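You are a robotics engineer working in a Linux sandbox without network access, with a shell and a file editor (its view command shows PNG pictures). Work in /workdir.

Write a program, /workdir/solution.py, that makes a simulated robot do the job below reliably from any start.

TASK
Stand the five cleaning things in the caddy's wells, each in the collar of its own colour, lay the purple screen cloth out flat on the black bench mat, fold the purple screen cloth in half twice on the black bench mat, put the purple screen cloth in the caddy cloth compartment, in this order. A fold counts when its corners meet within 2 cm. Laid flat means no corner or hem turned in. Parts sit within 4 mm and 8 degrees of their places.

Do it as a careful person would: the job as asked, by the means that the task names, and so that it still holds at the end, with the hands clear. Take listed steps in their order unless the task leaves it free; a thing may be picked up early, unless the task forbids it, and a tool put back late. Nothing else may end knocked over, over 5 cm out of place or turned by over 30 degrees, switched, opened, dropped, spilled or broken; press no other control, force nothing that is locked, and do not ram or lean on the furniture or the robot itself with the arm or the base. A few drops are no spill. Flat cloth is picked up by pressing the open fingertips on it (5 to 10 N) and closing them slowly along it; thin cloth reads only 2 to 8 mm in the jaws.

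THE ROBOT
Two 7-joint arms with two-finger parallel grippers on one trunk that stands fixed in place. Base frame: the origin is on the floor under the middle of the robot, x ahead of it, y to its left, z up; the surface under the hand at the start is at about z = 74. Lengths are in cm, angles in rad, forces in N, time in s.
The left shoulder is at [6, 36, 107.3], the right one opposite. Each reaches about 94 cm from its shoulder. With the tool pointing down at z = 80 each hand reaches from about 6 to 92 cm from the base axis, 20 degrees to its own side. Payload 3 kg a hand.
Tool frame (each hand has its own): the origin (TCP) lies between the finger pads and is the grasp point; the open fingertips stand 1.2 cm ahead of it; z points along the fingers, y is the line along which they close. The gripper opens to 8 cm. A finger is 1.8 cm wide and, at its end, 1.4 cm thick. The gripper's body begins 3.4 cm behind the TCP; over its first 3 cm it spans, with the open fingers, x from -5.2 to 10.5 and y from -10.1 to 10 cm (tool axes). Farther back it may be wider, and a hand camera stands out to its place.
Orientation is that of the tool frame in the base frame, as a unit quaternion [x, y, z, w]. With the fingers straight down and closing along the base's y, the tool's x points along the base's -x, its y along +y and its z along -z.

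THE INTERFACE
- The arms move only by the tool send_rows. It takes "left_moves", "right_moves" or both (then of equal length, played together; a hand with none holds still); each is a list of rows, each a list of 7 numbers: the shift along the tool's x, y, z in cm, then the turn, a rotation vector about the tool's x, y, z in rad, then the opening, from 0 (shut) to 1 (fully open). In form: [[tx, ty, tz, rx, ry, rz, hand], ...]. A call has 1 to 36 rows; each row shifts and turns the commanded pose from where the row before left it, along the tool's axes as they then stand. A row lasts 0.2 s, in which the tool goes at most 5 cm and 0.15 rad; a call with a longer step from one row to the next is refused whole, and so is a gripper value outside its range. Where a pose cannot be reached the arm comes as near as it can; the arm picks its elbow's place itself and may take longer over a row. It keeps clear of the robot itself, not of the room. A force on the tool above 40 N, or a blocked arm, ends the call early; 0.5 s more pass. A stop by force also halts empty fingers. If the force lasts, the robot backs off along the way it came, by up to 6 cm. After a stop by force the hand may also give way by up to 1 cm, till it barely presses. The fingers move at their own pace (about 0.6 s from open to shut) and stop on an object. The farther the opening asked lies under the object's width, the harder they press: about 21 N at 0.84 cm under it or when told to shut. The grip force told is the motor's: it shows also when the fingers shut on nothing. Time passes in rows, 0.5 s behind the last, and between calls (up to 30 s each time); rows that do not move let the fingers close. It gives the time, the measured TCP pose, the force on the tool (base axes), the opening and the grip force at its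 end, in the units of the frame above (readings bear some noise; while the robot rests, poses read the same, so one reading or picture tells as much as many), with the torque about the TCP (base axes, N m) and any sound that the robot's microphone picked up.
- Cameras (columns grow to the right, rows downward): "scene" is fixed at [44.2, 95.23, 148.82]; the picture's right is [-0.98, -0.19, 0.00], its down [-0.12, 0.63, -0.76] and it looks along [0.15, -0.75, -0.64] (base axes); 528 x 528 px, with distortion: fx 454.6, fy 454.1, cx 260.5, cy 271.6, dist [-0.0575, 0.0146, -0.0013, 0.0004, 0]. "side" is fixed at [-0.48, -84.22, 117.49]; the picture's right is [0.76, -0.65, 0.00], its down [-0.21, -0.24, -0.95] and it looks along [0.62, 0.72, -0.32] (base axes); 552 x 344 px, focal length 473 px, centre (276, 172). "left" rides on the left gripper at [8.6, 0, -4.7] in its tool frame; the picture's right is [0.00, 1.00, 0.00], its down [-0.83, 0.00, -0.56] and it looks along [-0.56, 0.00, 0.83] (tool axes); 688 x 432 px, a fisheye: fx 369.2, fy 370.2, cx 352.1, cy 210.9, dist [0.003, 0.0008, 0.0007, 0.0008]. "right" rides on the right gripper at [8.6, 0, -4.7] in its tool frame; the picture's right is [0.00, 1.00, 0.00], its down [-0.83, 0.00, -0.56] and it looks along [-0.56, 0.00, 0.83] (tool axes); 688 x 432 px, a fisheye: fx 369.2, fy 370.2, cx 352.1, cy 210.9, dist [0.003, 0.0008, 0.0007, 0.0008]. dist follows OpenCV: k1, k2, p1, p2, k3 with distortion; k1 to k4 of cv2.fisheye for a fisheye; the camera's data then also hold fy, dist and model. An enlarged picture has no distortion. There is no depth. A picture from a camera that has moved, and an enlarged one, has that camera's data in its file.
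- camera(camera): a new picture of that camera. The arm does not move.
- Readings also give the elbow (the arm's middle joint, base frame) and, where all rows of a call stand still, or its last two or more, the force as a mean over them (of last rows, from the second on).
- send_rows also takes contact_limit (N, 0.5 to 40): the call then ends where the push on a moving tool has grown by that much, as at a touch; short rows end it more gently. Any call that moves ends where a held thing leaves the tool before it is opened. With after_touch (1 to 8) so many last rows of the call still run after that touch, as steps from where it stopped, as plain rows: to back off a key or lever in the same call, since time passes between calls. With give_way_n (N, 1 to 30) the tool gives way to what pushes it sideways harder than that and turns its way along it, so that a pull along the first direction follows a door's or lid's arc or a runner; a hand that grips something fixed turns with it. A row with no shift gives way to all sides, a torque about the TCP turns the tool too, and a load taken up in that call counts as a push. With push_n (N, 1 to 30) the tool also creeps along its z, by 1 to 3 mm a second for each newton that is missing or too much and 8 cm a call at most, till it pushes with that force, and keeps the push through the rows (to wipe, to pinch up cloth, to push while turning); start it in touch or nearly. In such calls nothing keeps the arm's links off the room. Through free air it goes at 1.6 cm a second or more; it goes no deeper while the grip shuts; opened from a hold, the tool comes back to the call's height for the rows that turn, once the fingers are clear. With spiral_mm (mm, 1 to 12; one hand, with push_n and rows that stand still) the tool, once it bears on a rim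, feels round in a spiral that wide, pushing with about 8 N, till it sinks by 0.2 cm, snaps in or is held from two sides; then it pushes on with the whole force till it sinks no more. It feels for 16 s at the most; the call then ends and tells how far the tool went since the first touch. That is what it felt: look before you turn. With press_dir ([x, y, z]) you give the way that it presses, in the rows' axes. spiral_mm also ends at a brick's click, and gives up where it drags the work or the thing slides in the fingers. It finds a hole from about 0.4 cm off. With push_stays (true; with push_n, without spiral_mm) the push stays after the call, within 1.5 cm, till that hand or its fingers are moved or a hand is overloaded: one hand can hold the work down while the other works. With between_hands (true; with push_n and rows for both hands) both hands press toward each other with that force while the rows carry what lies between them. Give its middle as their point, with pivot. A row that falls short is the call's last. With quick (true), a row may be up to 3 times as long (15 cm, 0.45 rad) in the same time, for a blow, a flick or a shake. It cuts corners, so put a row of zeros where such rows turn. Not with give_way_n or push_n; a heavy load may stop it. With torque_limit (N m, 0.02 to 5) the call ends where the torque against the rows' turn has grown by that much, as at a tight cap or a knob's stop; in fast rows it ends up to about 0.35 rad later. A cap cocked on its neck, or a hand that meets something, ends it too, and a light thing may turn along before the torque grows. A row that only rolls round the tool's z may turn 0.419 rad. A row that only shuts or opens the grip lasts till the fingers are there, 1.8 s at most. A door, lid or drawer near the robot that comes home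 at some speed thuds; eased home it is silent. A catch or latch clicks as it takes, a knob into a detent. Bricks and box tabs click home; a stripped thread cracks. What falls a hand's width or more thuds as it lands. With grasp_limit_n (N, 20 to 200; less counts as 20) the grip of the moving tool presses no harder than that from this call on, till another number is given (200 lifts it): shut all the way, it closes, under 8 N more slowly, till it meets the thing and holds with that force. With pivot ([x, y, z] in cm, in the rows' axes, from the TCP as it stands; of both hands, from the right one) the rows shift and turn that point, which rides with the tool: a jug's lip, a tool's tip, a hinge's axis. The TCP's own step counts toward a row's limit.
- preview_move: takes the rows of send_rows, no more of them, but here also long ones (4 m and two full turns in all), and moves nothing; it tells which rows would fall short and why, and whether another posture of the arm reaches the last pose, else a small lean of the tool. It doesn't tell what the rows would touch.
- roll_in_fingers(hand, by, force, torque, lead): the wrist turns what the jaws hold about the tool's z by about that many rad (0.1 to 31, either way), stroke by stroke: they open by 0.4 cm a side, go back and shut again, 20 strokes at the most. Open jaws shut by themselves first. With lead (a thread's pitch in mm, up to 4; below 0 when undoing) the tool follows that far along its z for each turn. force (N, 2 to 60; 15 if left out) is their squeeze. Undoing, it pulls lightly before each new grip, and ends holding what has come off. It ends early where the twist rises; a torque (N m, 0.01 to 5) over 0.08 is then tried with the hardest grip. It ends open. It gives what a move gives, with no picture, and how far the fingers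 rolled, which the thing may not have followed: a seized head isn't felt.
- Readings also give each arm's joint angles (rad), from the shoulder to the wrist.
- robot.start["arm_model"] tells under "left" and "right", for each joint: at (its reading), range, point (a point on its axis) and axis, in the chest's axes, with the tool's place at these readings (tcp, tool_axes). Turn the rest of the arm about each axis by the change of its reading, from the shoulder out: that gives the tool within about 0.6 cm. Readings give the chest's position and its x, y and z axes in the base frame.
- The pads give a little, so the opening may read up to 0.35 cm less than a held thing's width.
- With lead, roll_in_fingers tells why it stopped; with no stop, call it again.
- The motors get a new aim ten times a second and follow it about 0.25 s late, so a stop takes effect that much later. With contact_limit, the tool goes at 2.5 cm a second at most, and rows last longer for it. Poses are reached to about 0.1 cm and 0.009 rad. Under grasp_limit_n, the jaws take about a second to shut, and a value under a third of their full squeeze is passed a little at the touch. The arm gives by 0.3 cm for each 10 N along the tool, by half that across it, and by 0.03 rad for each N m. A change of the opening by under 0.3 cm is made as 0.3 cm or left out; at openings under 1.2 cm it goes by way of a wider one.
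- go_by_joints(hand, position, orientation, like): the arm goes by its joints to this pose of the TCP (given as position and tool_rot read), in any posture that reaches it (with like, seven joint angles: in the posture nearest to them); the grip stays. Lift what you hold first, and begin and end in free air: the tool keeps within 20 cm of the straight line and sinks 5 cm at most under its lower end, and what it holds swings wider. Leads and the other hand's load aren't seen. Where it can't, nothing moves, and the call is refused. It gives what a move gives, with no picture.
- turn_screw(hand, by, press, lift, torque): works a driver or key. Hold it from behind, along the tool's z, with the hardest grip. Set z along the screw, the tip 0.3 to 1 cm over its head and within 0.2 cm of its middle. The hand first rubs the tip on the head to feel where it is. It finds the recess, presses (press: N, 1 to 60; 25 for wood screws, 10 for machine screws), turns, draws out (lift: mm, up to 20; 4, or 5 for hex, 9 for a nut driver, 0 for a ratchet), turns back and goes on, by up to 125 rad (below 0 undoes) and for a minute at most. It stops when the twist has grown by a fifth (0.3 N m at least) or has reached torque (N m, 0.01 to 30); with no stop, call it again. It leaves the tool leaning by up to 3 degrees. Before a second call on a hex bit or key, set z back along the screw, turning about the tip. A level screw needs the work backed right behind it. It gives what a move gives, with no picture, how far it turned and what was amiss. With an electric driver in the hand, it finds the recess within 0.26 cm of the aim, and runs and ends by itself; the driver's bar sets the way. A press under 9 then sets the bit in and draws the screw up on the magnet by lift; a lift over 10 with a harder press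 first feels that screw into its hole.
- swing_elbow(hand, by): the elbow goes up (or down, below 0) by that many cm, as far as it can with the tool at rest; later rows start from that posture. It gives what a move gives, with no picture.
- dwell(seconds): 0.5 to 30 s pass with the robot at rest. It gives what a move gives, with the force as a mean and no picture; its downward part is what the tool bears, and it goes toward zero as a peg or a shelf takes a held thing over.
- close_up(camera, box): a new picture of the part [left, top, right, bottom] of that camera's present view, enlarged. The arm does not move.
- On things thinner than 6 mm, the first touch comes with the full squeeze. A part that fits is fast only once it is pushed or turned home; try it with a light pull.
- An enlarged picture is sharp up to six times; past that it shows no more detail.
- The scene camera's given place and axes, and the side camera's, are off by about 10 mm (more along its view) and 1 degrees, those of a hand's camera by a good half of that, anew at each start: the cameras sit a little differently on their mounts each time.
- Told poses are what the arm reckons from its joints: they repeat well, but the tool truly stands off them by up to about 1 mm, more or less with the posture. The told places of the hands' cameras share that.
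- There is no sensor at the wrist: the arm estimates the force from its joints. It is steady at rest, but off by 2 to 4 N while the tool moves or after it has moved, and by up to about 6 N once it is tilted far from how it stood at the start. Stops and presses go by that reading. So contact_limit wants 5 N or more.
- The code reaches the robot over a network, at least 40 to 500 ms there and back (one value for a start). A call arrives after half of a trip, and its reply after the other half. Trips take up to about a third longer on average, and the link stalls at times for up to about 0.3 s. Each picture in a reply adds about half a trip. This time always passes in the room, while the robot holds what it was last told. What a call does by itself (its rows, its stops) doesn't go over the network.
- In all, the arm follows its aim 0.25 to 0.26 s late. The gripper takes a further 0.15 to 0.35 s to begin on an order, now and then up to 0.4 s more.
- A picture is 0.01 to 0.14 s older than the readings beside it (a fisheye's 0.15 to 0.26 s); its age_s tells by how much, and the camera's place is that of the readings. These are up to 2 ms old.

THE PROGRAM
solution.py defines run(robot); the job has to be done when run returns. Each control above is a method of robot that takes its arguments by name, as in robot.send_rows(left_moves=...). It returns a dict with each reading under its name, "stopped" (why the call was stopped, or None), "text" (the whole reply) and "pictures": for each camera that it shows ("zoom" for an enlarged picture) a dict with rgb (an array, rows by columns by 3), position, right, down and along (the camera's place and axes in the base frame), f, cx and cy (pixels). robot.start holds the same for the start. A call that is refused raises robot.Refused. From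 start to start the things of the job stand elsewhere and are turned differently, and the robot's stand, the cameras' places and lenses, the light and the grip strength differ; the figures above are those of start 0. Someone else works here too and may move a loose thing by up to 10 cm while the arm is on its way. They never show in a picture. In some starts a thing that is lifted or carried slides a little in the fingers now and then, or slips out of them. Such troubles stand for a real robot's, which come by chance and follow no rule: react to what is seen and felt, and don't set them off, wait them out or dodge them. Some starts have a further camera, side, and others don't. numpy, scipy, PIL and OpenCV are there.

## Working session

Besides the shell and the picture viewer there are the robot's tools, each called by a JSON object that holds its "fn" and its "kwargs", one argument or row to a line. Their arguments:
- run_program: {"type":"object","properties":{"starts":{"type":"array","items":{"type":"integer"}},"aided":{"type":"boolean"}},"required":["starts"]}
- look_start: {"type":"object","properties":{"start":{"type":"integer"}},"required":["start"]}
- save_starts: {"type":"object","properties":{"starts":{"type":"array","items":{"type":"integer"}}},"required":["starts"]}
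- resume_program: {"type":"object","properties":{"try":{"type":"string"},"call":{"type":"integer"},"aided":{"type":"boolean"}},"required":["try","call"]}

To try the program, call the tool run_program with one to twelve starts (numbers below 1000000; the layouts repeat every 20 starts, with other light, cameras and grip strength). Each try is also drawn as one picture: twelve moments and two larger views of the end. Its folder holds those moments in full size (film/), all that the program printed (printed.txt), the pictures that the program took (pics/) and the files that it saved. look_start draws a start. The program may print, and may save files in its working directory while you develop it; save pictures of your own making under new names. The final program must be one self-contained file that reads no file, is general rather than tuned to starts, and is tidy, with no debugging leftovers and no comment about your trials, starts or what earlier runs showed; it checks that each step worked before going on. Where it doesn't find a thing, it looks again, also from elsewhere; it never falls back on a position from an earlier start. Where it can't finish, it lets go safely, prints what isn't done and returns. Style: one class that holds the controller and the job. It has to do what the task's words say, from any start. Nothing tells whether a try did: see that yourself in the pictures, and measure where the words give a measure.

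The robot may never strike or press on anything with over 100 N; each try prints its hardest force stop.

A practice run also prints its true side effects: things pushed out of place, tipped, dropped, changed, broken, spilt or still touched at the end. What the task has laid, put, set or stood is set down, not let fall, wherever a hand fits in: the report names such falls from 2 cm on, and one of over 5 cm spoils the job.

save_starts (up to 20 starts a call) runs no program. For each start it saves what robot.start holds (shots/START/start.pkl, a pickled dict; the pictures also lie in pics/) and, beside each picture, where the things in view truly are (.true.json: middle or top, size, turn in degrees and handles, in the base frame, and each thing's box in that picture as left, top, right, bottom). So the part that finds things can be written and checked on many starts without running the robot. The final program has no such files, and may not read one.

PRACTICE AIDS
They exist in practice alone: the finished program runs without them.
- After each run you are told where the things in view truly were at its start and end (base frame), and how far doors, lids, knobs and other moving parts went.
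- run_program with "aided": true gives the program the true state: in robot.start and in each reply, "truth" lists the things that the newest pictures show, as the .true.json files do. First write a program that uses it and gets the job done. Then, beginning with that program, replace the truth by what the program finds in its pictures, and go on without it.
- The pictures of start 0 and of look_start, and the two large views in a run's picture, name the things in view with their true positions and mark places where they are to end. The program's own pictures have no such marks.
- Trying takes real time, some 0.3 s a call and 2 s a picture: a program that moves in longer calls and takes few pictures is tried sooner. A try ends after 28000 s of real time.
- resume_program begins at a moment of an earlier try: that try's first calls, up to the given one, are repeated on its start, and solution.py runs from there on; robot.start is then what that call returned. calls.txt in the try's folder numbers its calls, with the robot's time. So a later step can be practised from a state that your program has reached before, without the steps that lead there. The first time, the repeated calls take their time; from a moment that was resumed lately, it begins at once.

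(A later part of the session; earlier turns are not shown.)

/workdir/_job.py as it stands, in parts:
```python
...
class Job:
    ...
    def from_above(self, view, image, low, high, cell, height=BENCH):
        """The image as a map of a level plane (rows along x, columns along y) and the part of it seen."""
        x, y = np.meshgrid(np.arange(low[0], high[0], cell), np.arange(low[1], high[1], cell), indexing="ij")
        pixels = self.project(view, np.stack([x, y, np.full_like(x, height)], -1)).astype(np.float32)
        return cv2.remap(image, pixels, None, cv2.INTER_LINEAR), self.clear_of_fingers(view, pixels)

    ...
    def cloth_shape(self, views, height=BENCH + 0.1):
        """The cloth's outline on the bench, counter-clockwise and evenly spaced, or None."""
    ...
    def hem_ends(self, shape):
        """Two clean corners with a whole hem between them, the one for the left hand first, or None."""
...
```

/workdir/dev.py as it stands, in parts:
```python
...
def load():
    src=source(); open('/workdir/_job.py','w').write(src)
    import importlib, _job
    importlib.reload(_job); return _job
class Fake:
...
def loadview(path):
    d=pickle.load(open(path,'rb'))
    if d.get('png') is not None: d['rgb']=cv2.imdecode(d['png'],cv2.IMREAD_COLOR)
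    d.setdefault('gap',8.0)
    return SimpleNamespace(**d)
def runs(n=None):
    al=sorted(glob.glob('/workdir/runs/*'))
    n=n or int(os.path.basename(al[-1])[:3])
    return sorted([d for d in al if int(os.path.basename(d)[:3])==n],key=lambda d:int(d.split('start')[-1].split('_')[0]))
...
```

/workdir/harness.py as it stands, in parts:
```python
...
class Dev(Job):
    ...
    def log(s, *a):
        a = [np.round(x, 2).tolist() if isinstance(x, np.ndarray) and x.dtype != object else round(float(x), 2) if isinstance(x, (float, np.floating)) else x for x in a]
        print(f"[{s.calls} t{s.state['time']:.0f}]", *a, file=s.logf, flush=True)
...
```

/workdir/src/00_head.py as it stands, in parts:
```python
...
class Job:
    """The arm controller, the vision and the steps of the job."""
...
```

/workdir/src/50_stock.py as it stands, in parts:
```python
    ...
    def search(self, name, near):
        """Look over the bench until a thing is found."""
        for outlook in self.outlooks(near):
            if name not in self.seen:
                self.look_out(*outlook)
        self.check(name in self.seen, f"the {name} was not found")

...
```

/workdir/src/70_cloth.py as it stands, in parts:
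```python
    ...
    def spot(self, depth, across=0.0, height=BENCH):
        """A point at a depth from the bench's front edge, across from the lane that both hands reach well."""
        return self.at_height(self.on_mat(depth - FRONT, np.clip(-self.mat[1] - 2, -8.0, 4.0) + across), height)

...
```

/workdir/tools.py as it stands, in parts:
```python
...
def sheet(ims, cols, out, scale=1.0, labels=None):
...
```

```bash
cd /workdir; for d in runs/056_*; do echo == $d; awk '/DROPPED/{f=1} /STOCK_CADDY|BOX/{exit} f' $d/log.txt | grep -vE "PICK.* up .*ok|INSERT.*True|CARRY LOST" | sed -E 's/axis.*w /w /' | cut -c1-135 | head -n 9; done
```

```text
== runs/056_start104
[135 t277] DROPPED blue from [49.78, -25.78, 85.24] now ([50.1, -24.0, 75.6], 90) None
[137 t281] SET_DOWN blu [-0.0, 8.15, 0.0] 4.58 ([50.1, -24.0, 75.6], 90)
[139 t283] PICK right blu up [0, 8] [49.89, -25.79, 74.0] -> None w 4.28 ([50.1, -24.0, 75.6], 90)
[144 t296] PICK right blu LYING [78.0, 0.0] [49.03, -29.49, 75.58] -> ok w 3.1 
[146 t305] TURN blu [179.66, -0.12, 0.34] 3.1 ([58.4, 15.0, 96.9], 90)
[151 t319] SET_DOWN blu [179.54, -0.12, 0.34] 4.69 ([58.5, 15.0, 75.6], 90)
[159 t342] PICK left blu LYING [-180.0, -42.0] [64.03, 15.02, 75.58] -> ok w 1.81 
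[163 t357] TURN blu [0.3, 48.26, -0.38] 1.81 ([64.7, 0.9, 92.7], 0)
[170 t371] SET_DOWN blu [0.22, 47.39, -0.22] 3.41 ([64.4, 0.9, 79.5], 0)
== runs/056_start109
[87 t175] DROPPED yellow from [60.38, 29.3, 88.83] now ([57.4, 27.6, 78.5], 0) None
[87 t175] INSERT yel False
[93 t184] PICK left yel up [0, 8] [48.25, 9.16, 74.0] -> None w 4.69 ([57.4, 27.6, 78.5], 0)
[146 t292] SET_DOWN ora [0.35, 8.26, -0.14] 2.38 ([48.2, 8.9, 79.2], 0)
[178 t360] SET_DOWN blu [0.12, 8.26, -0.01] 3.36 ([48.2, 9.0, 79.5], 0)
== runs/056_start114
[159 t280] DROPPED blue from [74.73, 50.92, 93.21] now ([70.5, 50.8, 80.0], 0) None
[159 t280] INSERT blu False
[165 t289] PICK left blu up [0, 8] [58.24, 13.2, 74.0] -> None w 4.29 ([70.5, 50.8, 80.0], 0)
[165 t289] SEARCH blu
[176 t307]   grip True moved [-0.1, 0.02, 0.18] w 1.77 ([75.1, 50.8, 83.5], 0)
== runs/056_start60
[123 t229] DROPPED orange from [72.61, 30.72, 92.9] now ([55.1, 36.2, 76.2], 86) None
[123 t229] INSERT ora False
[129 t237] PICK left ora up [0, 8] [58.37, 14.02, 74.0] -> None w 3.34 ([55.1, 36.2, 76.2], 86)
[134 t248] STOP stopped in row 6 (left hand): the force on the tool passed its limit at 40 N (the readings are from after the stop); th
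[136 t251] PICK left ora LYING [-78.0, 0.0] [56.37, 31.17, 75.82] -> None w 5.74 ([55.1, 36.2, 76.2], 86)
[142 t266] PICK left ora LYING [104.0, 0.0] [56.38, 30.94, 75.82] -> None w 5.74 ([55.1, 36.2, 76.2], 86)
[148 t276] PICK left ora LYING [104.0, 0.0] [56.32, 31.29, 75.82] -> None w 5.74 ([55.1, 36.2, 76.2], 86)
[154 t290] PICK left ora LYING [-75.0, 0.0] [56.34, 31.25, 75.82] -> None w 5.74 ([55.1, 36.2, 76.2], 86)
[160 t300] PICK left ora LYING [-76.0, 0.0] [56.38, 30.96, 75.82] -> None w 5.74 ([55.1, 36.2, 76.2], 86)
== runs/056_start64
[58 t114] DROPPED green from [66.11, 41.9, 83.31] now ([61.6, 38.8, 77.4], 0) None
[58 t114] INSERT gre False
[64 t122] PICK left gre up [0, 8] [44.94, 27.58, 74.0] -> None w 6.19 ([61.6, 38.8, 77.4], 0)
[74 t142] STOP stopped in row 4 (left hand): the held thing left the tool; the commanded pose is now the measured one
[74 t142] INSERT gre False
[78 t150] SET_DOWN gre [0.0, 7.91, 0.0] 1.6 ([61.6, 39.1, 77.4], 0)
[82 t157] PICK left gre up [0, 8] [58.29, 13.01, 74.0] -> None w 6.19 ([61.6, 39.1, 77.4], 0)
[114 t223] SET_DOWN yel [-0.0, 8.15, 0.0] 3.84 ([58.5, 13.0, 78.0], 0)
[166 t322] SET_DOWN ora [0.13, 32.05, -0.04] 2.41 ([58.4, 12.9, 79.2], 0)
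== runs/056_start67
[94 t166] DROPPED red from [74.83, 47.01, 87.58] now ([65.7, 48.2, 75.5], 89) None
[94 t166] INSERT red False
[100 t173] PICK left red up [0, 8] [47.08, 45.03, 74.0] -> None w 4.5 ([65.7, 48.2, 75.5], 89)
[108 t187] PICK left red LYING [24.0, 0.0] [70.04, 50.04, 75.42] -> ok w 1.82 
[110 t195] TURN red [0.0, 0.34, -0.11] 1.79 ([58.7, 13.1, 96.3], 90)
[115 t207] SET_DOWN red [0.0, 0.34, -0.11] 3.38 ([58.5, 13.1, 75.0], 89)
[120 t220] PICK left red LYING [-180.0, -42.0] [62.96, 13.1, 74.92] -> ok w 1.95 
[124 t234] TURN red [0.47, 47.8, -0.21] 1.98 ([65.2, 1.2, 93.3], 2)
[131 t246] SET_DOWN red [-0.02, 45.69, -0.24] 3.56 ([64.5, 1.0, 78.5], 0)
== runs/056_start69
[218 t509] DROPPED blue from [52.46, 22.54, 93.31] now ([51.7, 19.7, 79.5], 0) None
[218 t509] INSERT blu False
[224 t520] PICK left blu up [0, 8] [48.13, 8.97, 74.0] -> None w 4.29 ([51.7, 19.7, 79.5], 0)
[231 t534] STOP stopped in row 6 (left hand): the held thing left the tool; the commanded pose is now the measured one
[231 t534] INSERT blu False
== runs/056_start74
[86 t153] DROPPED red from [56.47, 46.1, 89.19] now ([45.8, 47.0, 75.0], 89) None
[86 t153] INSERT red False
[92 t161] PICK left red up [0, 8] [44.92, 45.45, 74.0] -> None w 4.48 ([45.8, 47.0, 75.0], 89)
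[98 t172] PICK left red LYING [-11.0, 0.0] [50.35, 46.1, 74.92] -> ok w 1.76 
[101 t182] TURN red [0.23, 0.12, 0.34] 1.76 ([58.3, 13.1, 96.5], 90)
[106 t194] SET_DOWN red [0.23, 0.12, 0.34] 3.36 ([58.3, 13.0, 75.0], 89)
[112 t209] PICK left red LYING [-180.0, -42.0] [62.97, 13.05, 74.92] -> ok w 1.94 
[116 t222] TURN red [-0.3, 48.31, 0.39] 1.94 ([65.1, 0.9, 93.2], 1)
[123 t235] SET_DOWN red [0.07, 46.52, -0.15] 3.54 ([64.3, 1.1, 78.5], 0)
== runs/056_start78
[52 t91] DROPPED yellow from [50.39, -22.83, 81.53] now ([50.8, -25.8, 75.2], 90) None
[54 t95] SET_DOWN yel [-42.06, 8.14, -0.07] 5.02 ([50.8, -25.8, 75.2], 90)
[56 t98] PICK right yel up [0, 8] [50.37, -22.89, 74.0] -> None w 4.73 ([50.8, -25.8, 75.2], 90)
[61 t110] PICK right yel LYING [61.0, 0.0] [48.88, -29.33, 75.13] -> ok w 2.16 
[64 t121] TURN yel [179.54, 0.23, 0.0] 2.16 ([58.6, 14.9, 96.7], 90)
[69 t134] SET_DOWN yel [179.66, 0.23, -0.11] 3.74 ([58.5, 14.9, 75.1], 90)
[77 t157] PICK left yel LYING [-181.0, -42.0] [62.6, 14.91, 75.13] -> ok w 2.21 
[81 t172] TURN yel [0.17, 47.9, 0.17] 2.21 ([65.1, 1.0, 93.8], 1)
[88 t185] SET_DOWN yel [-0.31, 47.8, 0.14] 3.8 ([64.6, 1.1, 78.0], 0)
== runs/056_start84
[90 t158] DROPPED red from [70.42, 47.01, 89.23] now ([67.0, 46.8, 79.0], 0) None
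[90 t158] INSERT red False
[96 t165] PICK left red up [0, 8] [49.37, 45.59, 74.0] -> None w 4.49 ([67.0, 46.8, 79.0], 0)
[130 t226] SET_DOWN ora [-0.2, 31.47, 0.3] 2.44 ([58.3, 15.1, 79.2], 0)
[164 t288] SET_DOWN blu [0.01, 8.26, -0.12] 3.39 ([58.4, 14.9, 79.5], 0)
== runs/056_start89
[112 t212] DROPPED orange from [63.62, -27.83, 84.72] now ([64.3, -30.4, 75.7], 86) None
[114 t215] SET_DOWN ora [-0.02, 7.91, 0.23] 3.57 ([64.3, -30.4, 75.7], 86)
[116 t216] PICK right ora up [0, 8] [63.63, -27.81, 74.0] -> None w 3.27 ([64.3, -30.4, 75.7], 86)
[121 t230] PICK right ora LYING [108.0, -42.0] [66.02, -35.38, 75.32] -> ok w 0.79 
[125 t242] TURN ora [-0.16, 48.41, 0.07] 0.78 ([56.8, 11.0, 93.0], 5)
[132 t254] SET_DOWN ora [-0.15, 42.96, 0.06] 2.38 ([56.3, 11.0, 79.2], 0)
[165 t318] SET_DOWN blu [0.45, 8.26, 0.2] 3.39 ([48.3, 9.2, 79.5], 0)
== runs/056_start94
[36 t57] DROPPED green from [56.73, 38.62, 83.35] now ([47.8, 36.7, 75.9], 90) None
[36 t57] INSERT gre False
[43 t68] PICK left gre up [60, 8] [47.22, 34.66, 74.0] -> None w 6.21 ([47.8, 36.7, 75.9], 90)
[52 t92]   grip True moved [0.16, 0.05, -0.26] w 1.96 ([58.4, 13.0, 80.1], 0)
[55 t99] SET_DOWN red [-0.0, 8.02, 0.0] 3.55 ([58.3, 13.1, 78.5], 0)
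[61 t112] PICK left gre LYING [-3.0, 0.0] [50.91, 36.53, 75.88] -> ok w 3.69 
[63 t121] TURN gre [0.11, 0.11, -0.11] 3.69 ([58.2, -1.0, 97.0], 90)
[68 t134] SET_DOWN gre [0.11, 0.11, -0.11] 5.29 ([58.3, -1.0, 75.9], 90)
[74 t151] PICK left gre LYING [-180.0, -42.0] [61.4, -0.95, 75.88] -> ok w 3.71 
```

```bash
cd /workdir && python3 seq.py 56 200 | cut -c1-600; grep -h HANG runs/056_*/log.txt | sed -E 's/^\[[0-9]+ t[0-9]+\] HANG hold_//' | awk '{print}' | sort -s -k1,1 | grep across | cut -c1-110 | head -40
```

```text
start60 STOP40 STOP40 STOP40 | 331:B0(0.19) toss 4/0.1 39/0.3 hold_across s38.5 29/0.2 hold_along s28.5 | 414:B0(0.77) draw_back lay | 425:B1(1.0) fold_once | 441:B2(0.52)d0.3 LOST fold_again | 469:B3(0.26)d1.6 | 475:B3(0.26)d1.6 stow | 488:B3(0.24)d1.7 DONE1030 END1030
start64 | 217:B0(0.18) toss 5/0.1 35/0.2 hold_across s37.2 26/0.0 hold_along s27.5 | 300:B0(0.73) draw_back lay | 311:B1(0.99) smooth | 318:B1(0.99) fold_once | 334:B2(0.5)d0.7 fold_again | 363:B3(0.26)d1.0 | 370:B3(0.26)d1.0 stow | 382:B3(0.26)d0.9 DONE824 END824
start67 | 291:B0(0.19) toss 5/0.3 39/0.2 hold_across s39.2 29/0.1 hold_along s28.5 | 374:B0(0.78) draw_back lay | 385:B1(1.0) fold_once | 401:B2(0.52)d0.5 fold_again | 428:B3(0.25)d6.3 | 436:B3(0.25)d6.3 stow | 448:B0(0.26) DONE953 END953
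start69 | 255:B0(0.16) toss 3/0.2 38/0.1 hold_across s39.6 30/0.2 hold_along s28.3 | 335:B0(0.76) draw_back lay | 347:B1(1.0) fold_once | 364:B2(0.51)d0.6 fold_again | 410:B0(0.26) toss 8/7.8 29/11.7 hold_across s24.4 !by_opposite_corners | 463:B0(0.24) END1154
start74 | 211:B0(0.18) toss 10/0.1 pf 30/7.8 hold_across s40.0 27/0.1 hold_along s28.5 | 304:B0(0.73) draw_back lay | 315:B1(1.0) fold_once | 331:B2(0.5)d0.6 !would_have_met | 373:B0(0.44) toss 10/0.4 39/1.8 hold_across s39.9 31/0.3 hold_along s28.5 | 460:B0(0.77) END1014
start78 | 191:B0(0.2) toss 12/0.9 30/5.2 hold_across s28.7 !by_opposite_corners | 240:B0(0.35) toss 9/4.9 30/0.0 hold_across s25.4 !by_opposite_corners | 293:B0(0.29) toss 5/0.2 35/0.3 pf pf hold_across s36.1 23/0.3 hold_along s25.4 | 392:B0(0.66) draw_back lay | 403:B0(0.79) toss 4/4.3 34/0.3 END996
start84 | 185:B0(0.18) toss 7/0.6 LOST 37/0.3 hold_across s39.2 29/0.1 hold_along s28.4 | 266:B0(0.6) draw_back lay | 278:B0(0.86) take_hem s28.4 | 313:B0(0.77) draw_back lay | 325:B1(1.0) fold_once | 341:B2(0.51)d0.2 fold_again | 368:B3(0.26)d1.0 | 374:B3(0.26)d1.0 stow | 387:B3(0.26)d1.1 DONE819 END819
start89 | 186:B0(0.16) toss 8/4.3 31/0.2 hold_across s31.0 !by_opposite_corners | 233:B0(0.27) toss 11/1.9 27/0.3 !not_lie_free | 269:B0(0.3) toss 9/0.5 39/0.2 pf hold_across s35.5 24/0.2 pf hold_along s23.3 !not_hang_open | 368:B0(0.24) toss 8/1.8 26/0.3 !not_lie_free | 404:B0(0.26) toss 13/0.4 END975
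start94 | 222:B0(0.18) toss 10/0.1 pf 36/0.2 pf hold_across s35.5 30/0.2 hold_along s28.4 | 324:B0(0.74) draw_back lay | 335:B1(0.99) fold_once | 351:B2(0.5)d0.6 LOST fold_again | 380:B3(0.27)d1.3 | 388:B3(0.27)d1.3 stow | 400:B3(0.27)d1.6 DONE896 END896
start104 | 190:B0(0.18) toss 7/0.4 pf 37/0.3 hold_across s38.0 27/0.1 hold_along s28.2 | 280:B0(0.59) draw_back lay | 296:B0(0.84) draw_back | 310:B0(0.84) draw_back | 324:B0(0.84) toss 8/0.2 38/0.5 hold_across s39.4 29/0.0 hold_along s28.4 | 411:B0(0.78) draw_back lay | 422:B1(1.0) fold_once END1025
start109 | 199:B0(0.16) toss 11/7.5 23/0.3 !not_lie_free | 237:B0(0.24) toss 9/0.6 40/0.2 hold_across s39.6 30/0.1 hold_along s28.6 | 322:B0(0.76) draw_back lay | 335:B1(1.0) fold_once | 351:B2(0.51)d0.3 STOP40 STOP40 STOP40 pf !not_be_pinched | 377:B0(0.48) toss 7/0.1 38/1.6 hold_across s35.2 26/0.1 END1020
start114 | 185:B0(0.18) toss 8/0.2 pf pf 36/0.2 hold_across s39.1 29/0.2 hold_along s28.5 !not_hang_open | 288:B0(0.44) toss 16/4.3 32/0.4 hold_across s30.0 !by_opposite_corners | 339:B0(0.32) toss 13/4.0 28/0.4 hold_across s26.4 !by_opposite_corners | 394:B0(0.25) toss 10/0.5 30/10.3 pf hold_across s29.7 !by_opposite_corners END941
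across [2.5, 23.8, 24.4, 35.6] V [2.6, 23.9, 24.4, 35.7] H [2.6, 24.5, 24.9, 35.8]
across [2.6, 26.5, 26.8, 39.3] V [2.6, 26.6, 26.9, 39.4] H [2.6, 26.9, 27.3, 39.4]
across [6.5, 6.6, 21.6, 27.9] V [6.4, 6.5, 22.2, 28.2] H [6.5, 6.9, 22.0, 28.5]
across [2.8, 26.6, 27.6, 39.2] V [2.9, 27.1, 27.8, 39.5] H [2.8, 27.0, 27.7, 39.3]
across [2.4, 21.2, 26.4, 35.6] V [1.7, 21.1, 26.5, 37.0] H [1.8, 21.1, 26.3, 37.0]
across [2.6, 25.7, 26.0, 37.3] H [3.9, 25.6, 29.5, 39.4] V [3.9, 25.5, 29.4, 39.3]
across [4.5, 16.9, 31.6, 33.8] H [12.6, 16.7, 32.6, 33.7] V [12.7, 16.6, 32.6, 33.8]
across [7.5, 10.4, 30.8, 30.9] H [7.0, 10.4, 30.8, 31.2] V [7.1, 10.3, 30.8, 31.0]
across [2.6, 19.7, 26.8, 27.3] H [2.6, 20.0, 27.0, 30.2] V [2.6, 20.1, 27.1, 31.0]
across [2.9, 26.3, 27.3, 39.1] H [2.9, 26.6, 27.7, 39.3] V [2.8, 26.4, 27.6, 39.2]
across [2.0, 22.9, 23.9, 34.0] V [1.9, 23.3, 23.9, 34.4] H [1.9, 23.6, 24.0, 34.6]
across [2.6, 26.4, 27.6, 38.7] V [2.6, 26.7, 27.6, 39.1] H [2.7, 27.4, 27.6, 39.1]
across [2.7, 26.7, 28.0, 38.8] H [2.8, 27.0, 27.8, 39.1] V [2.7, 27.2, 27.9, 39.3]
across [0.2, 5.4, 24.9, 28.0] H [0.4, 6.5, 25.1, 28.5] V [0.5, 6.8, 25.0, 28.6]
across [3.8, 11.6, 26.6, 33.8] V [3.7, 11.7, 26.7, 34.0] H [4.0, 11.3, 27.0, 34.0]
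across [3.3, 24.9, 30.9, 39.3] V [3.3, 24.8, 30.9, 39.4] H [3.5, 25.5, 30.8, 39.4]
across [0.7, 18.7, 19.7, 31.3] H [0.6, 19.2, 20.6, 33.5] V [0.6, 19.1, 20.3, 33.3]
across [-0.8, 0.3, 26.4, 29.1] H [-0.9, 0.1, 26.7, 29.1] V [-1.0, 0.1, 26.7, 29.1]
across [2.7, 26.6, 26.7, 39.3] H [2.8, 26.5, 26.5, 39.6] V [2.8, 26.6, 26.7, 39.6]
across [0.7, 20.1, 26.8, 33.7] H [0.6, 20.9, 26.8, 34.0] V [0.6, 20.9, 26.8, 33.9]
across [2.9, 23.3, 25.9, 37.7] H [2.7, 23.5, 26.2, 38.4] V [2.7, 23.4, 26.2, 38.4]
across [1.0, 16.5, 25.0, 33.2] V [0.9, 16.8, 25.5, 33.3] H [0.9, 16.9, 25.6, 33.4]
across [1.1, 18.9, 23.2, 33.3] V [1.1, 19.2, 24.5, 33.4] H [1.1, 19.5, 24.8, 33.4]
across [2.7, 25.0, 27.5, 38.2] V [2.8, 25.1, 27.6, 38.5] H [2.7, 25.6, 27.7, 38.4]
across [2.7, 16.9, 20.1, 30.1] V [2.8, 17.3, 20.5, 30.4] H [2.7, 17.2, 20.5, 30.4]
across [4.3, 26.4, 27.5, 36.4] V [4.3, 26.3, 27.6, 36.7] H [4.2, 26.0, 27.7, 36.6]
```

```bash
cd /workdir && for s in 67 69 74 109 60 94; do echo == $s; awk '/FOLD_ONCE/{f=1} f&&/TOSS|STOW/{exit} f' runs/056_start$s/log.txt | sed -E 's/at \[[^]]*\] //; s/\| open.*//; s/stopped in //; s/; the commanded.*//; s/\(the readings.*//' | awk '!s[$0]++' | cut -c1-150; done
```

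```text
== 67
[398 t827] FOLD_ONCE done
[401 t836] BOX 2 size [16.3, 32.4] fill 0.97 gaps [0.5, 0.4, 0.3, 0.4] 
[401 t836]   LAY4 strip (0.1 0.2 0.1) (0.2 31.5 0.0) (0.5 31.7 0.3) max 31.7
[408 t851]   HEMS lower 0.84 bare 1.6
[408 t851]   LAY4 rucked (-0.1 1.2 0.1) (0.2 31.1 0.0) (0.4 30.9 0.1) max 31.1
[417 t878] pinch ok l 0.18 1.7 r 0.26 23.9
[420 t894]   LAY4 held (4.9 4.0 -0.1) (0.0 0.8 0.1) (0.4 0.9 0.2) max 6.3
[420 t894]    widths 0.18 0.26 2.0 24.1
[425 t901] FOLD_AGAIN done
[428 t910] BOX 3 size [16.6, 16.8] fill 0.93 gaps [0.3, 0.2, 2.0, 0.9] 
[428 t910]   LAY4 box (4.9 4.0 -0.2) (0.0 0.8 0.0) (0.3 0.9 0.1) max 6.3
[436 t923] BOX 3 size [16.5, 16.7] fill 0.93 gaps [0.3, 0.3, 2.0, 0.9] 
[436 t923]   LAY4 box (4.9 4.0 -0.2) (0.0 0.8 0.0) (0.3 0.9 0.1) max 6.3
[442 t936] pinch ok l 0.18 23.9
== 69
[361 t857] FOLD_ONCE done
[364 t866] BOX 2 size [16.4, 32.3] fill 0.96 gaps [0.3, 0.3, 0.3, 0.2] 
[364 t866]   LAY4 strip (0.4 0.4 0.1) (0.0 31.7 0.0) (0.1 31.9 0.5) max 31.9
[372 t886]   HEMS lower 0.16 bare 0.76
[372 t886]   LAY4 rucked (0.3 0.6 0.1) (0.0 31.7 0.0) (0.1 31.6 0.5) max 31.7
[380 t906]   HEMS lower 0.16 bare 0.0
[380 t906]   LAY4 rucked (0.4 1.2 0.1) (0.1 31.7 0.0) (0.0 31.0 0.3) max 31.7
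[388 t926]   HEMS lower 0.32 bare 0.0
[388 t926]   LAY4 rucked (0.1 2.0 0.1) (0.0 31.2 0.0) (0.0 29.7 0.4) max 31.2
[396 t950] pinch ok l 0.18 29.0 r 0.2 28.7
[400 t969]   LAY4 held (-1.1 4.6 0.4) (0.4 -1.0 -0.1) (1.4 -1.0 0.4) max 6.1
[400 t969]    widths 0.18 0.2 28.9 29.2
[407 t980] FOLD_AGAIN done
[410 t989] BOX 0 size [16.8, 17.3] fill 0.87 gaps [0.8, 1.0, 1.0, 1.0] 
[410 t989]   LAY4 box (-1.0 4.6 0.4) (0.5 -1.0 -0.1) (1.4 -1.0 0.4) max 6.1
[418 t1013] pinch ok r 0.25 28.9
== 74
[328 t688] FOLD_ONCE done
[331 t697] BOX 2 size [16.4, 32.2] fill 0.96 gaps [0.4, 0.4, 0.2, 0.3] 
[331 t697]   LAY4 strip (0.4 0.5 0.1) (-0.1 31.6 0.0) (0.0 31.8 0.0) max 31.8
[338 t713]   HEMS lower 0.6 bare 1.0
[338 t713]   LAY4 rucked (0.1 1.4 0.1) (-0.1 31.3 0.0) (-0.1 31.1 0.1) max 31.3
[345 t729]   HEMS lower 0.28 bare 0.0
[345 t729]   LAY4 rucked (0.1 2.3 0.1) (-0.1 31.3 0.0) (-0.1 30.5 0.1) max 31.3
[353 t747]   HEMS lower 2.64 bare 0.0
[353 t747]   LAY4 rucked (0.5 2.0 0.1) (0.0 29.5 0.0) (0.1 29.3 0.1) max 29.5
[363 t777] pinch ok l 0.2 29.2 r 0.2 10.3
[363 t777] TROUBLE the hands would have met
[373 t799] BOX 0 size [16.0, 29.2] fill 0.91 gaps [0.3, 0.3, 0.1, 0.3] 
[381 t829] pinch ok r 0.22 6.5
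== 109
[348 t785] FOLD_ONCE done
[351 t794] BOX 2 size [16.4, 32.3] fill 0.96 gaps [0.3, 0.4, 0.3, 0.1] 
[351 t794]   LAY4 strip (0.2 0.2 0.1) (0.1 31.4 0.3) (0.1 31.7 0.4) max 31.7
[359 t813]   HEMS lower 0.72 bare 2.08
[359 t813]   LAY4 rucked (-0.1 1.4 0.1) (0.1 31.3 0.2) (-0.1 31.0 0.3) max 31.3
[366 t831] STOP row 2 (right hand): the force on the tool passed its limit at 40 N 
[367 t833] STOP row 2 (right hand): the force on the tool passed its limit at 40 N 
[368 t835] STOP row 3 (right hand): the force on the tool passed its limit at 40 N 
[369 t837] pinch FAILED l 0.19 43.5 r 0.0 31.6
[371 t841] TROUBLE the folded cloth could not be pinched
[377 t854] BOX 0 size [17.3, 31.4] fill 0.88 gaps [0.5, 0.7, 0.6, 0.6] 
[385 t880] pinch ok r 0.19 17.0
== 60
[438 t906] FOLD_ONCE done
[441 t915] BOX 2 size [16.3, 32.0] fill 0.96 gaps [0.3, 0.3, 0.3, 0.1] 
[441 t915]   LAY4 strip (0.1 0.2 0.2) (0.3 31.7 0.0) (0.2 31.8 0.3) max 31.8
[448 t931]   HEMS lower 0.72 bare 1.64
[448 t931]   LAY4 rucked (0.0 1.2 0.3) (0.3 31.3 0.0) (0.3 30.8 0.2) max 31.3
[456 t952] STOP row 10 (left hand): the held thing left the tool
[458 t955] pinch ok l 0.19 24.9 r 0.22 25.2
[461 t972]   LAY4 held (1.5 -0.6 -0.2) (0.1 0.2 0.1) (0.2 -0.1 0.2) max 1.6
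[461 t972]    widths 0.22 0.22 25.4 24.9
[466 t979] FOLD_AGAIN done
[469 t987] BOX 3 size [16.2, 16.4] fill 0.95 gaps [0.4, 0.3, 0.5, 0.8] 
[469 t987]   LAY4 box (1.5 -0.6 -0.2) (0.1 0.2 0.1) (0.2 -0.2 0.3) max 1.6
[475 t999] BOX 3 size [16.6, 16.4] fill 0.94 gaps [0.4, 0.1, 0.6, 0.8] 
[475 t999]   LAY4 box (1.5 -0.6 -0.2) (0.1 0.2 0.1) (0.2 -0.2 0.3) max 1.6
[482 t1013] pinch ok l 0.19 25.4
== 94
[348 t761] FOLD_ONCE done
[351 t770] BOX 2 size [16.4, 32.4] fill 0.96 gaps [0.4, 0.5, 0.2, 0.2] 
[351 t770]   LAY4 strip (0.4 0.5 0.1) (0.1 31.4 0.1) (0.0 31.8 0.2) max 31.8
[359 t788]   HEMS lower 0.44 bare 1.56
[359 t788]   LAY4 rucked (0.3 1.1 0.2) (0.1 31.4 0.1) (0.0 31.3 0.2) max 31.4
[367 t808] STOP row 10 (left hand): the held thing left the tool
[369 t817] pinch ok l 0.19 31.3 r 0.29 31.8
[372 t833]   LAY4 held (1.1 0.5 -0.4) (0.1 -0.2 0.1) (0.3 -0.3 0.2) max 1.3
[372 t833]    widths 0.19 0.31 31.0 31.2
[377 t841] FOLD_AGAIN done
[380 t850] BOX 3 size [16.6, 16.4] fill 0.96 gaps [0.4, 0.4, 1.2, 0.7] 
[380 t850]   LAY4 box (1.1 0.5 -0.4) (0.1 -0.2 0.1) (0.3 -0.3 0.2) max 1.3
[385 t858]   caddy False [65.18, 43.48, 0.0]
[388 t864] BOX 3 size [16.6, 16.4] fill 0.96 gaps [0.4, 0.4, 1.2, 0.7] 
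[388 t864]   LAY4 box (1.1 0.5 -0.4) (0.1 -0.2 0.1) (0.3 -0.3 0.2) max 1.3
[394 t878] pinch ok l 0.19 31.5
```

```bash
cd /workdir && python3 tv2.py 56 "BOX [03].*open 0.2[4-7].* d \[0" 67,69,60,94 10 13 11
```

```text
(no output)
```

View /workdir/v/a.png

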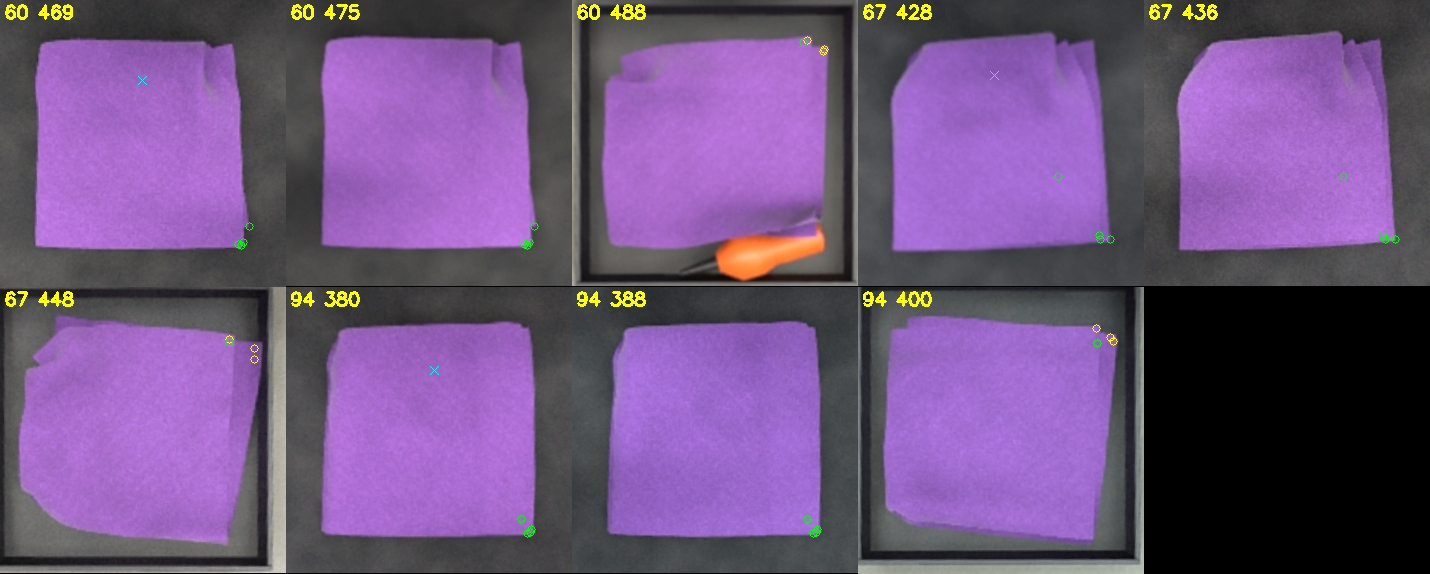

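```bash
cd /workdir && ls runs/056_start114/pics | sed -n 40,60p | tr '\n' ' '; cat > hang.py <<'E'
from dev import *
from tools import sheet
import re
J=load(); n=int(sys.argv[1]); ims=[];lab=[]; lo,hi=float(sys.argv[2]),float(sys.argv[3])
for d in runs(n):
    fs={int(re.match(r'v(\d+)',os.path.basename(f)).group(1)):f for f in glob.glob(d+'/v[0-9]*.pkl')}
    ps={int(os.path.basename(f)[:3]):f for f in glob.glob(d+'/pics/*scene.png')}
    for l in open(d+'/log.txt'):
        m=re.match(r'\[(\d+) t\d+\] HANG hold_across (\[.*?\])',l)
        if not m: continue
        h=eval(m[2])
        if not lo<h[3]<hi or len(ims)>=int(sys.argv[4])*2: continue
        c=int(m[1]); v=loadview(fs[max(k for k in fs if k<=c)])
        j=J.Job(Fake(0)); j.mount,j.mat,j.balance=v.mount,v.mat,v.balance
        ctr=np.array(v.state['right_position'][:2])+[0,7]; half=13;k=9.5
        im,seen=j.from_above(v,v.rgb,ctr-half,ctr+half,1/k,74.6); im=np.ascontiguousarray(im[::-1,::-1])
        im=np.clip(im*(215/np.percentile(im[...,2],90)),0,255).astype(np.uint8)
        P=lambda p: tuple(int(round(a)) for a in ((ctr+half-np.array(p[:2]))*k-1)[::-1])
        for t in v.state.get('truth',[]):
            if 'purple' in t['name']:
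                for p in t['own_corners']: cv2.circle(im,P(p),4,(0,255,0) if p[2]<75 else (255,255,0),1)
        ims.append(im); lab.append(d.split('start')[-1]+f' {c}')
        key=max(ps, key=lambda q: (q<=c,q)) if False else None
        f=[ps[q] for q in sorted(ps) if q<=c][-1]
        s=np.array(Image.open(f).convert('RGB')); cam=json.load(open(f[:-4]+'.json'))
        p=np.r_[j.spot(17,7,101.0)]-cam['position']; z=p@cam['along']; u=cam['cx']+cam['f']*(p@cam['right'])/z; w=cam['cy']+cam['f']*(p@cam['down'])/z
        s=cv2.getRectSubPix(s,(200,200),(float(u),float(w))); ims.append(cv2.resize(s,im.shape[:2],interpolation=cv2.INTER_CUBIC)); lab.append(' '.join(str(round(x)) for x in h))
sheet(ims,6,'v/a.png',1.0,lab)
E
python3 hang.py 56 0 36 12
```

```text
042_left.png 050_left.json 050_left.png 055_right.json 055_right.png 059_right.json 059_right.png 065_right.json 065_right.png 075_left.json 075_left.png 079_left.json 079_left.png 086_left.json 086_left.png 095_left.json 095_left.png 097_left.json 097_left.png 101_left.json 101_left.png 
```

View /workdir/v/a.png

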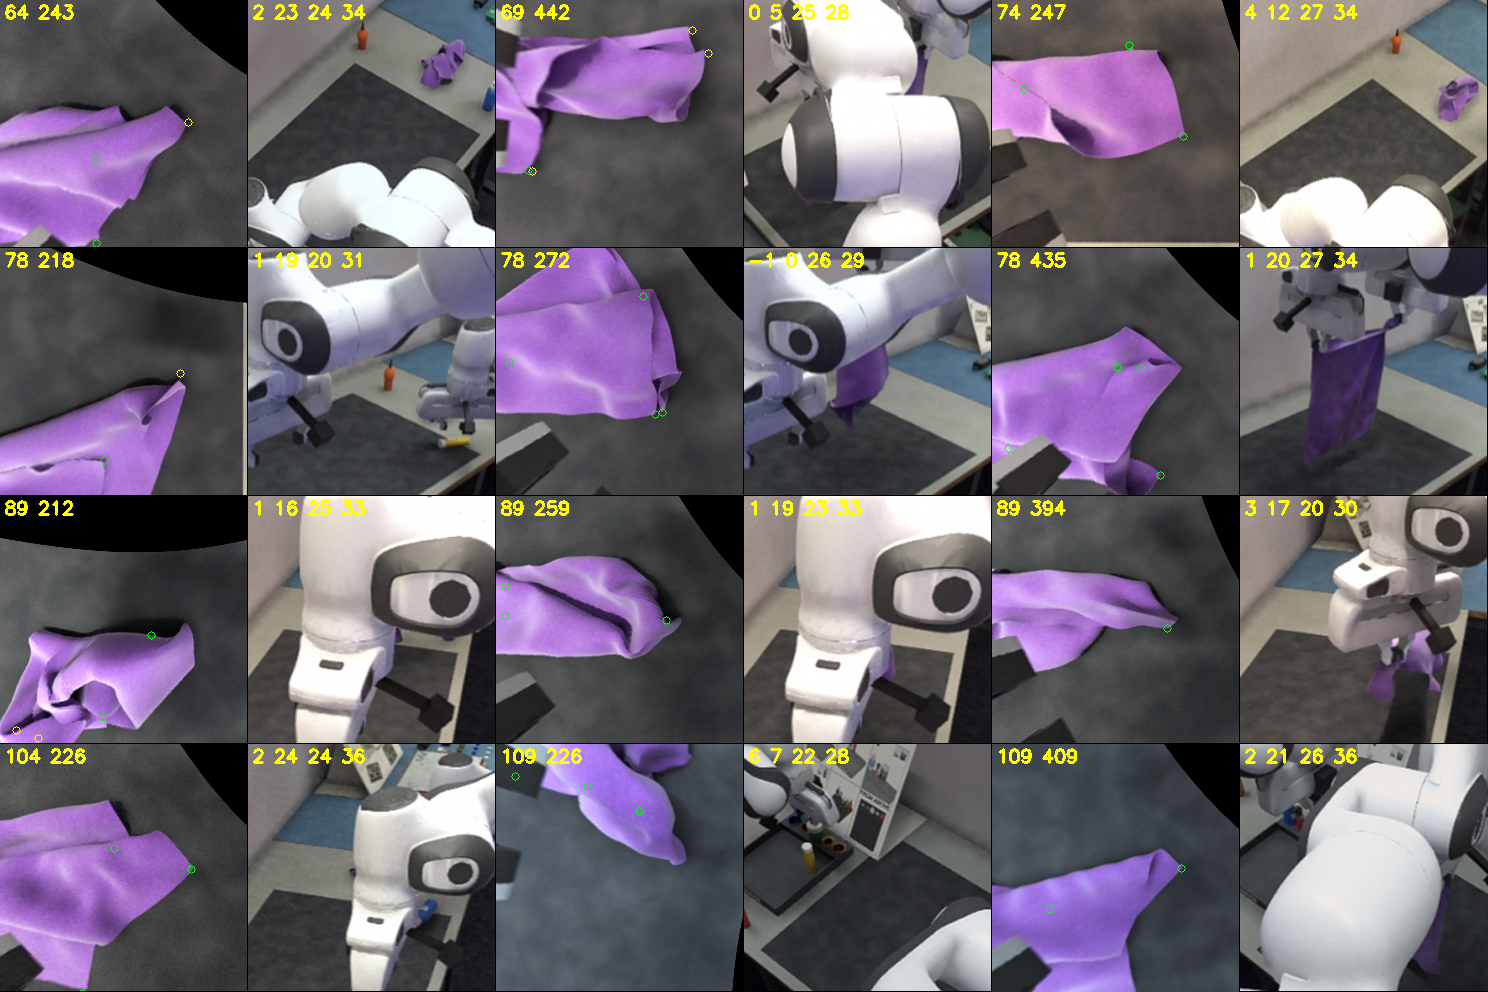

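```bash
cd /workdir && cat > imperf.py <<'E'
from dev import *
from tools import sheet
import re
J=load(); ims=[];lab=[]; half=22;k=5.6
for n in map(int,sys.argv[1].split(',')):
  for d in runs(n):
    fs={int(re.match(r'v(\d+)',os.path.basename(f)).group(1)):f for f in glob.glob(d+'/v[0-9]*.pkl')}
    LL=open(d+'/log.txt').read().split('\n')
    for pl,l in zip(['']+LL,LL):
        m=re.search(r'BOX 0.*open ([\d.]+)',l)
        if not m or not re.search(sys.argv[2],pl) or not float(sys.argv[3])<float(m[1])<0.96 or len(ims)>=24: continue
        c0=int(l[1:].split()[0]); v=loadview(fs[max(c for c in fs if c<=c0)]); j=J.Job(Fake(0)); j.mount,j.mat,j.balance=v.mount,v.mat,v.balance
        sh=j.cloth_shape([v]); c=(sh.points.min(0)+sh.points.max(0))/2
        im,seen=j.from_above(v,v.rgb,c-half,c+half,1/k,74.1); im=np.ascontiguousarray(im[::-1,::-1])
        im=np.clip(im*(215/np.percentile(im[...,2],90)),0,255).astype(np.uint8)
        P=lambda p: tuple(int(round(a)) for a in ((c+half-np.array(p[:2]))*k-1)[::-1])
        for t in v.state.get('truth',[]):
            if 'purple' in t['name']:
                for p in t['own_corners']: cv2.circle(im,P(p),4,(0,255,0) if p[2]<75 else (255,255,0),1)
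        for q in sh.corners: cv2.putText(im,f'{q.flaw:.1f}',P(q.tip+4*q.inward+[0,2]),0,0.4,(255,255,255),1)
        e=j.hem_ends(sh)
        if e: cv2.line(im,P(e[0].tip),P(e[1].tip),(255,0,0),1); cv2.putText(im,'L',P(e[0].tip),0,0.5,(255,0,0),2)
        ims.append(im); lab.append(f"{n}/{d.split('start')[-1]} {c0} {m[1]}")
sheet(ims,6,'v/a.png',1.0,lab)
E
python3 imperf.py 48,51,55,56 "LAY done|DRAW_BACK done" 0.55
```

```text
(no output)
```

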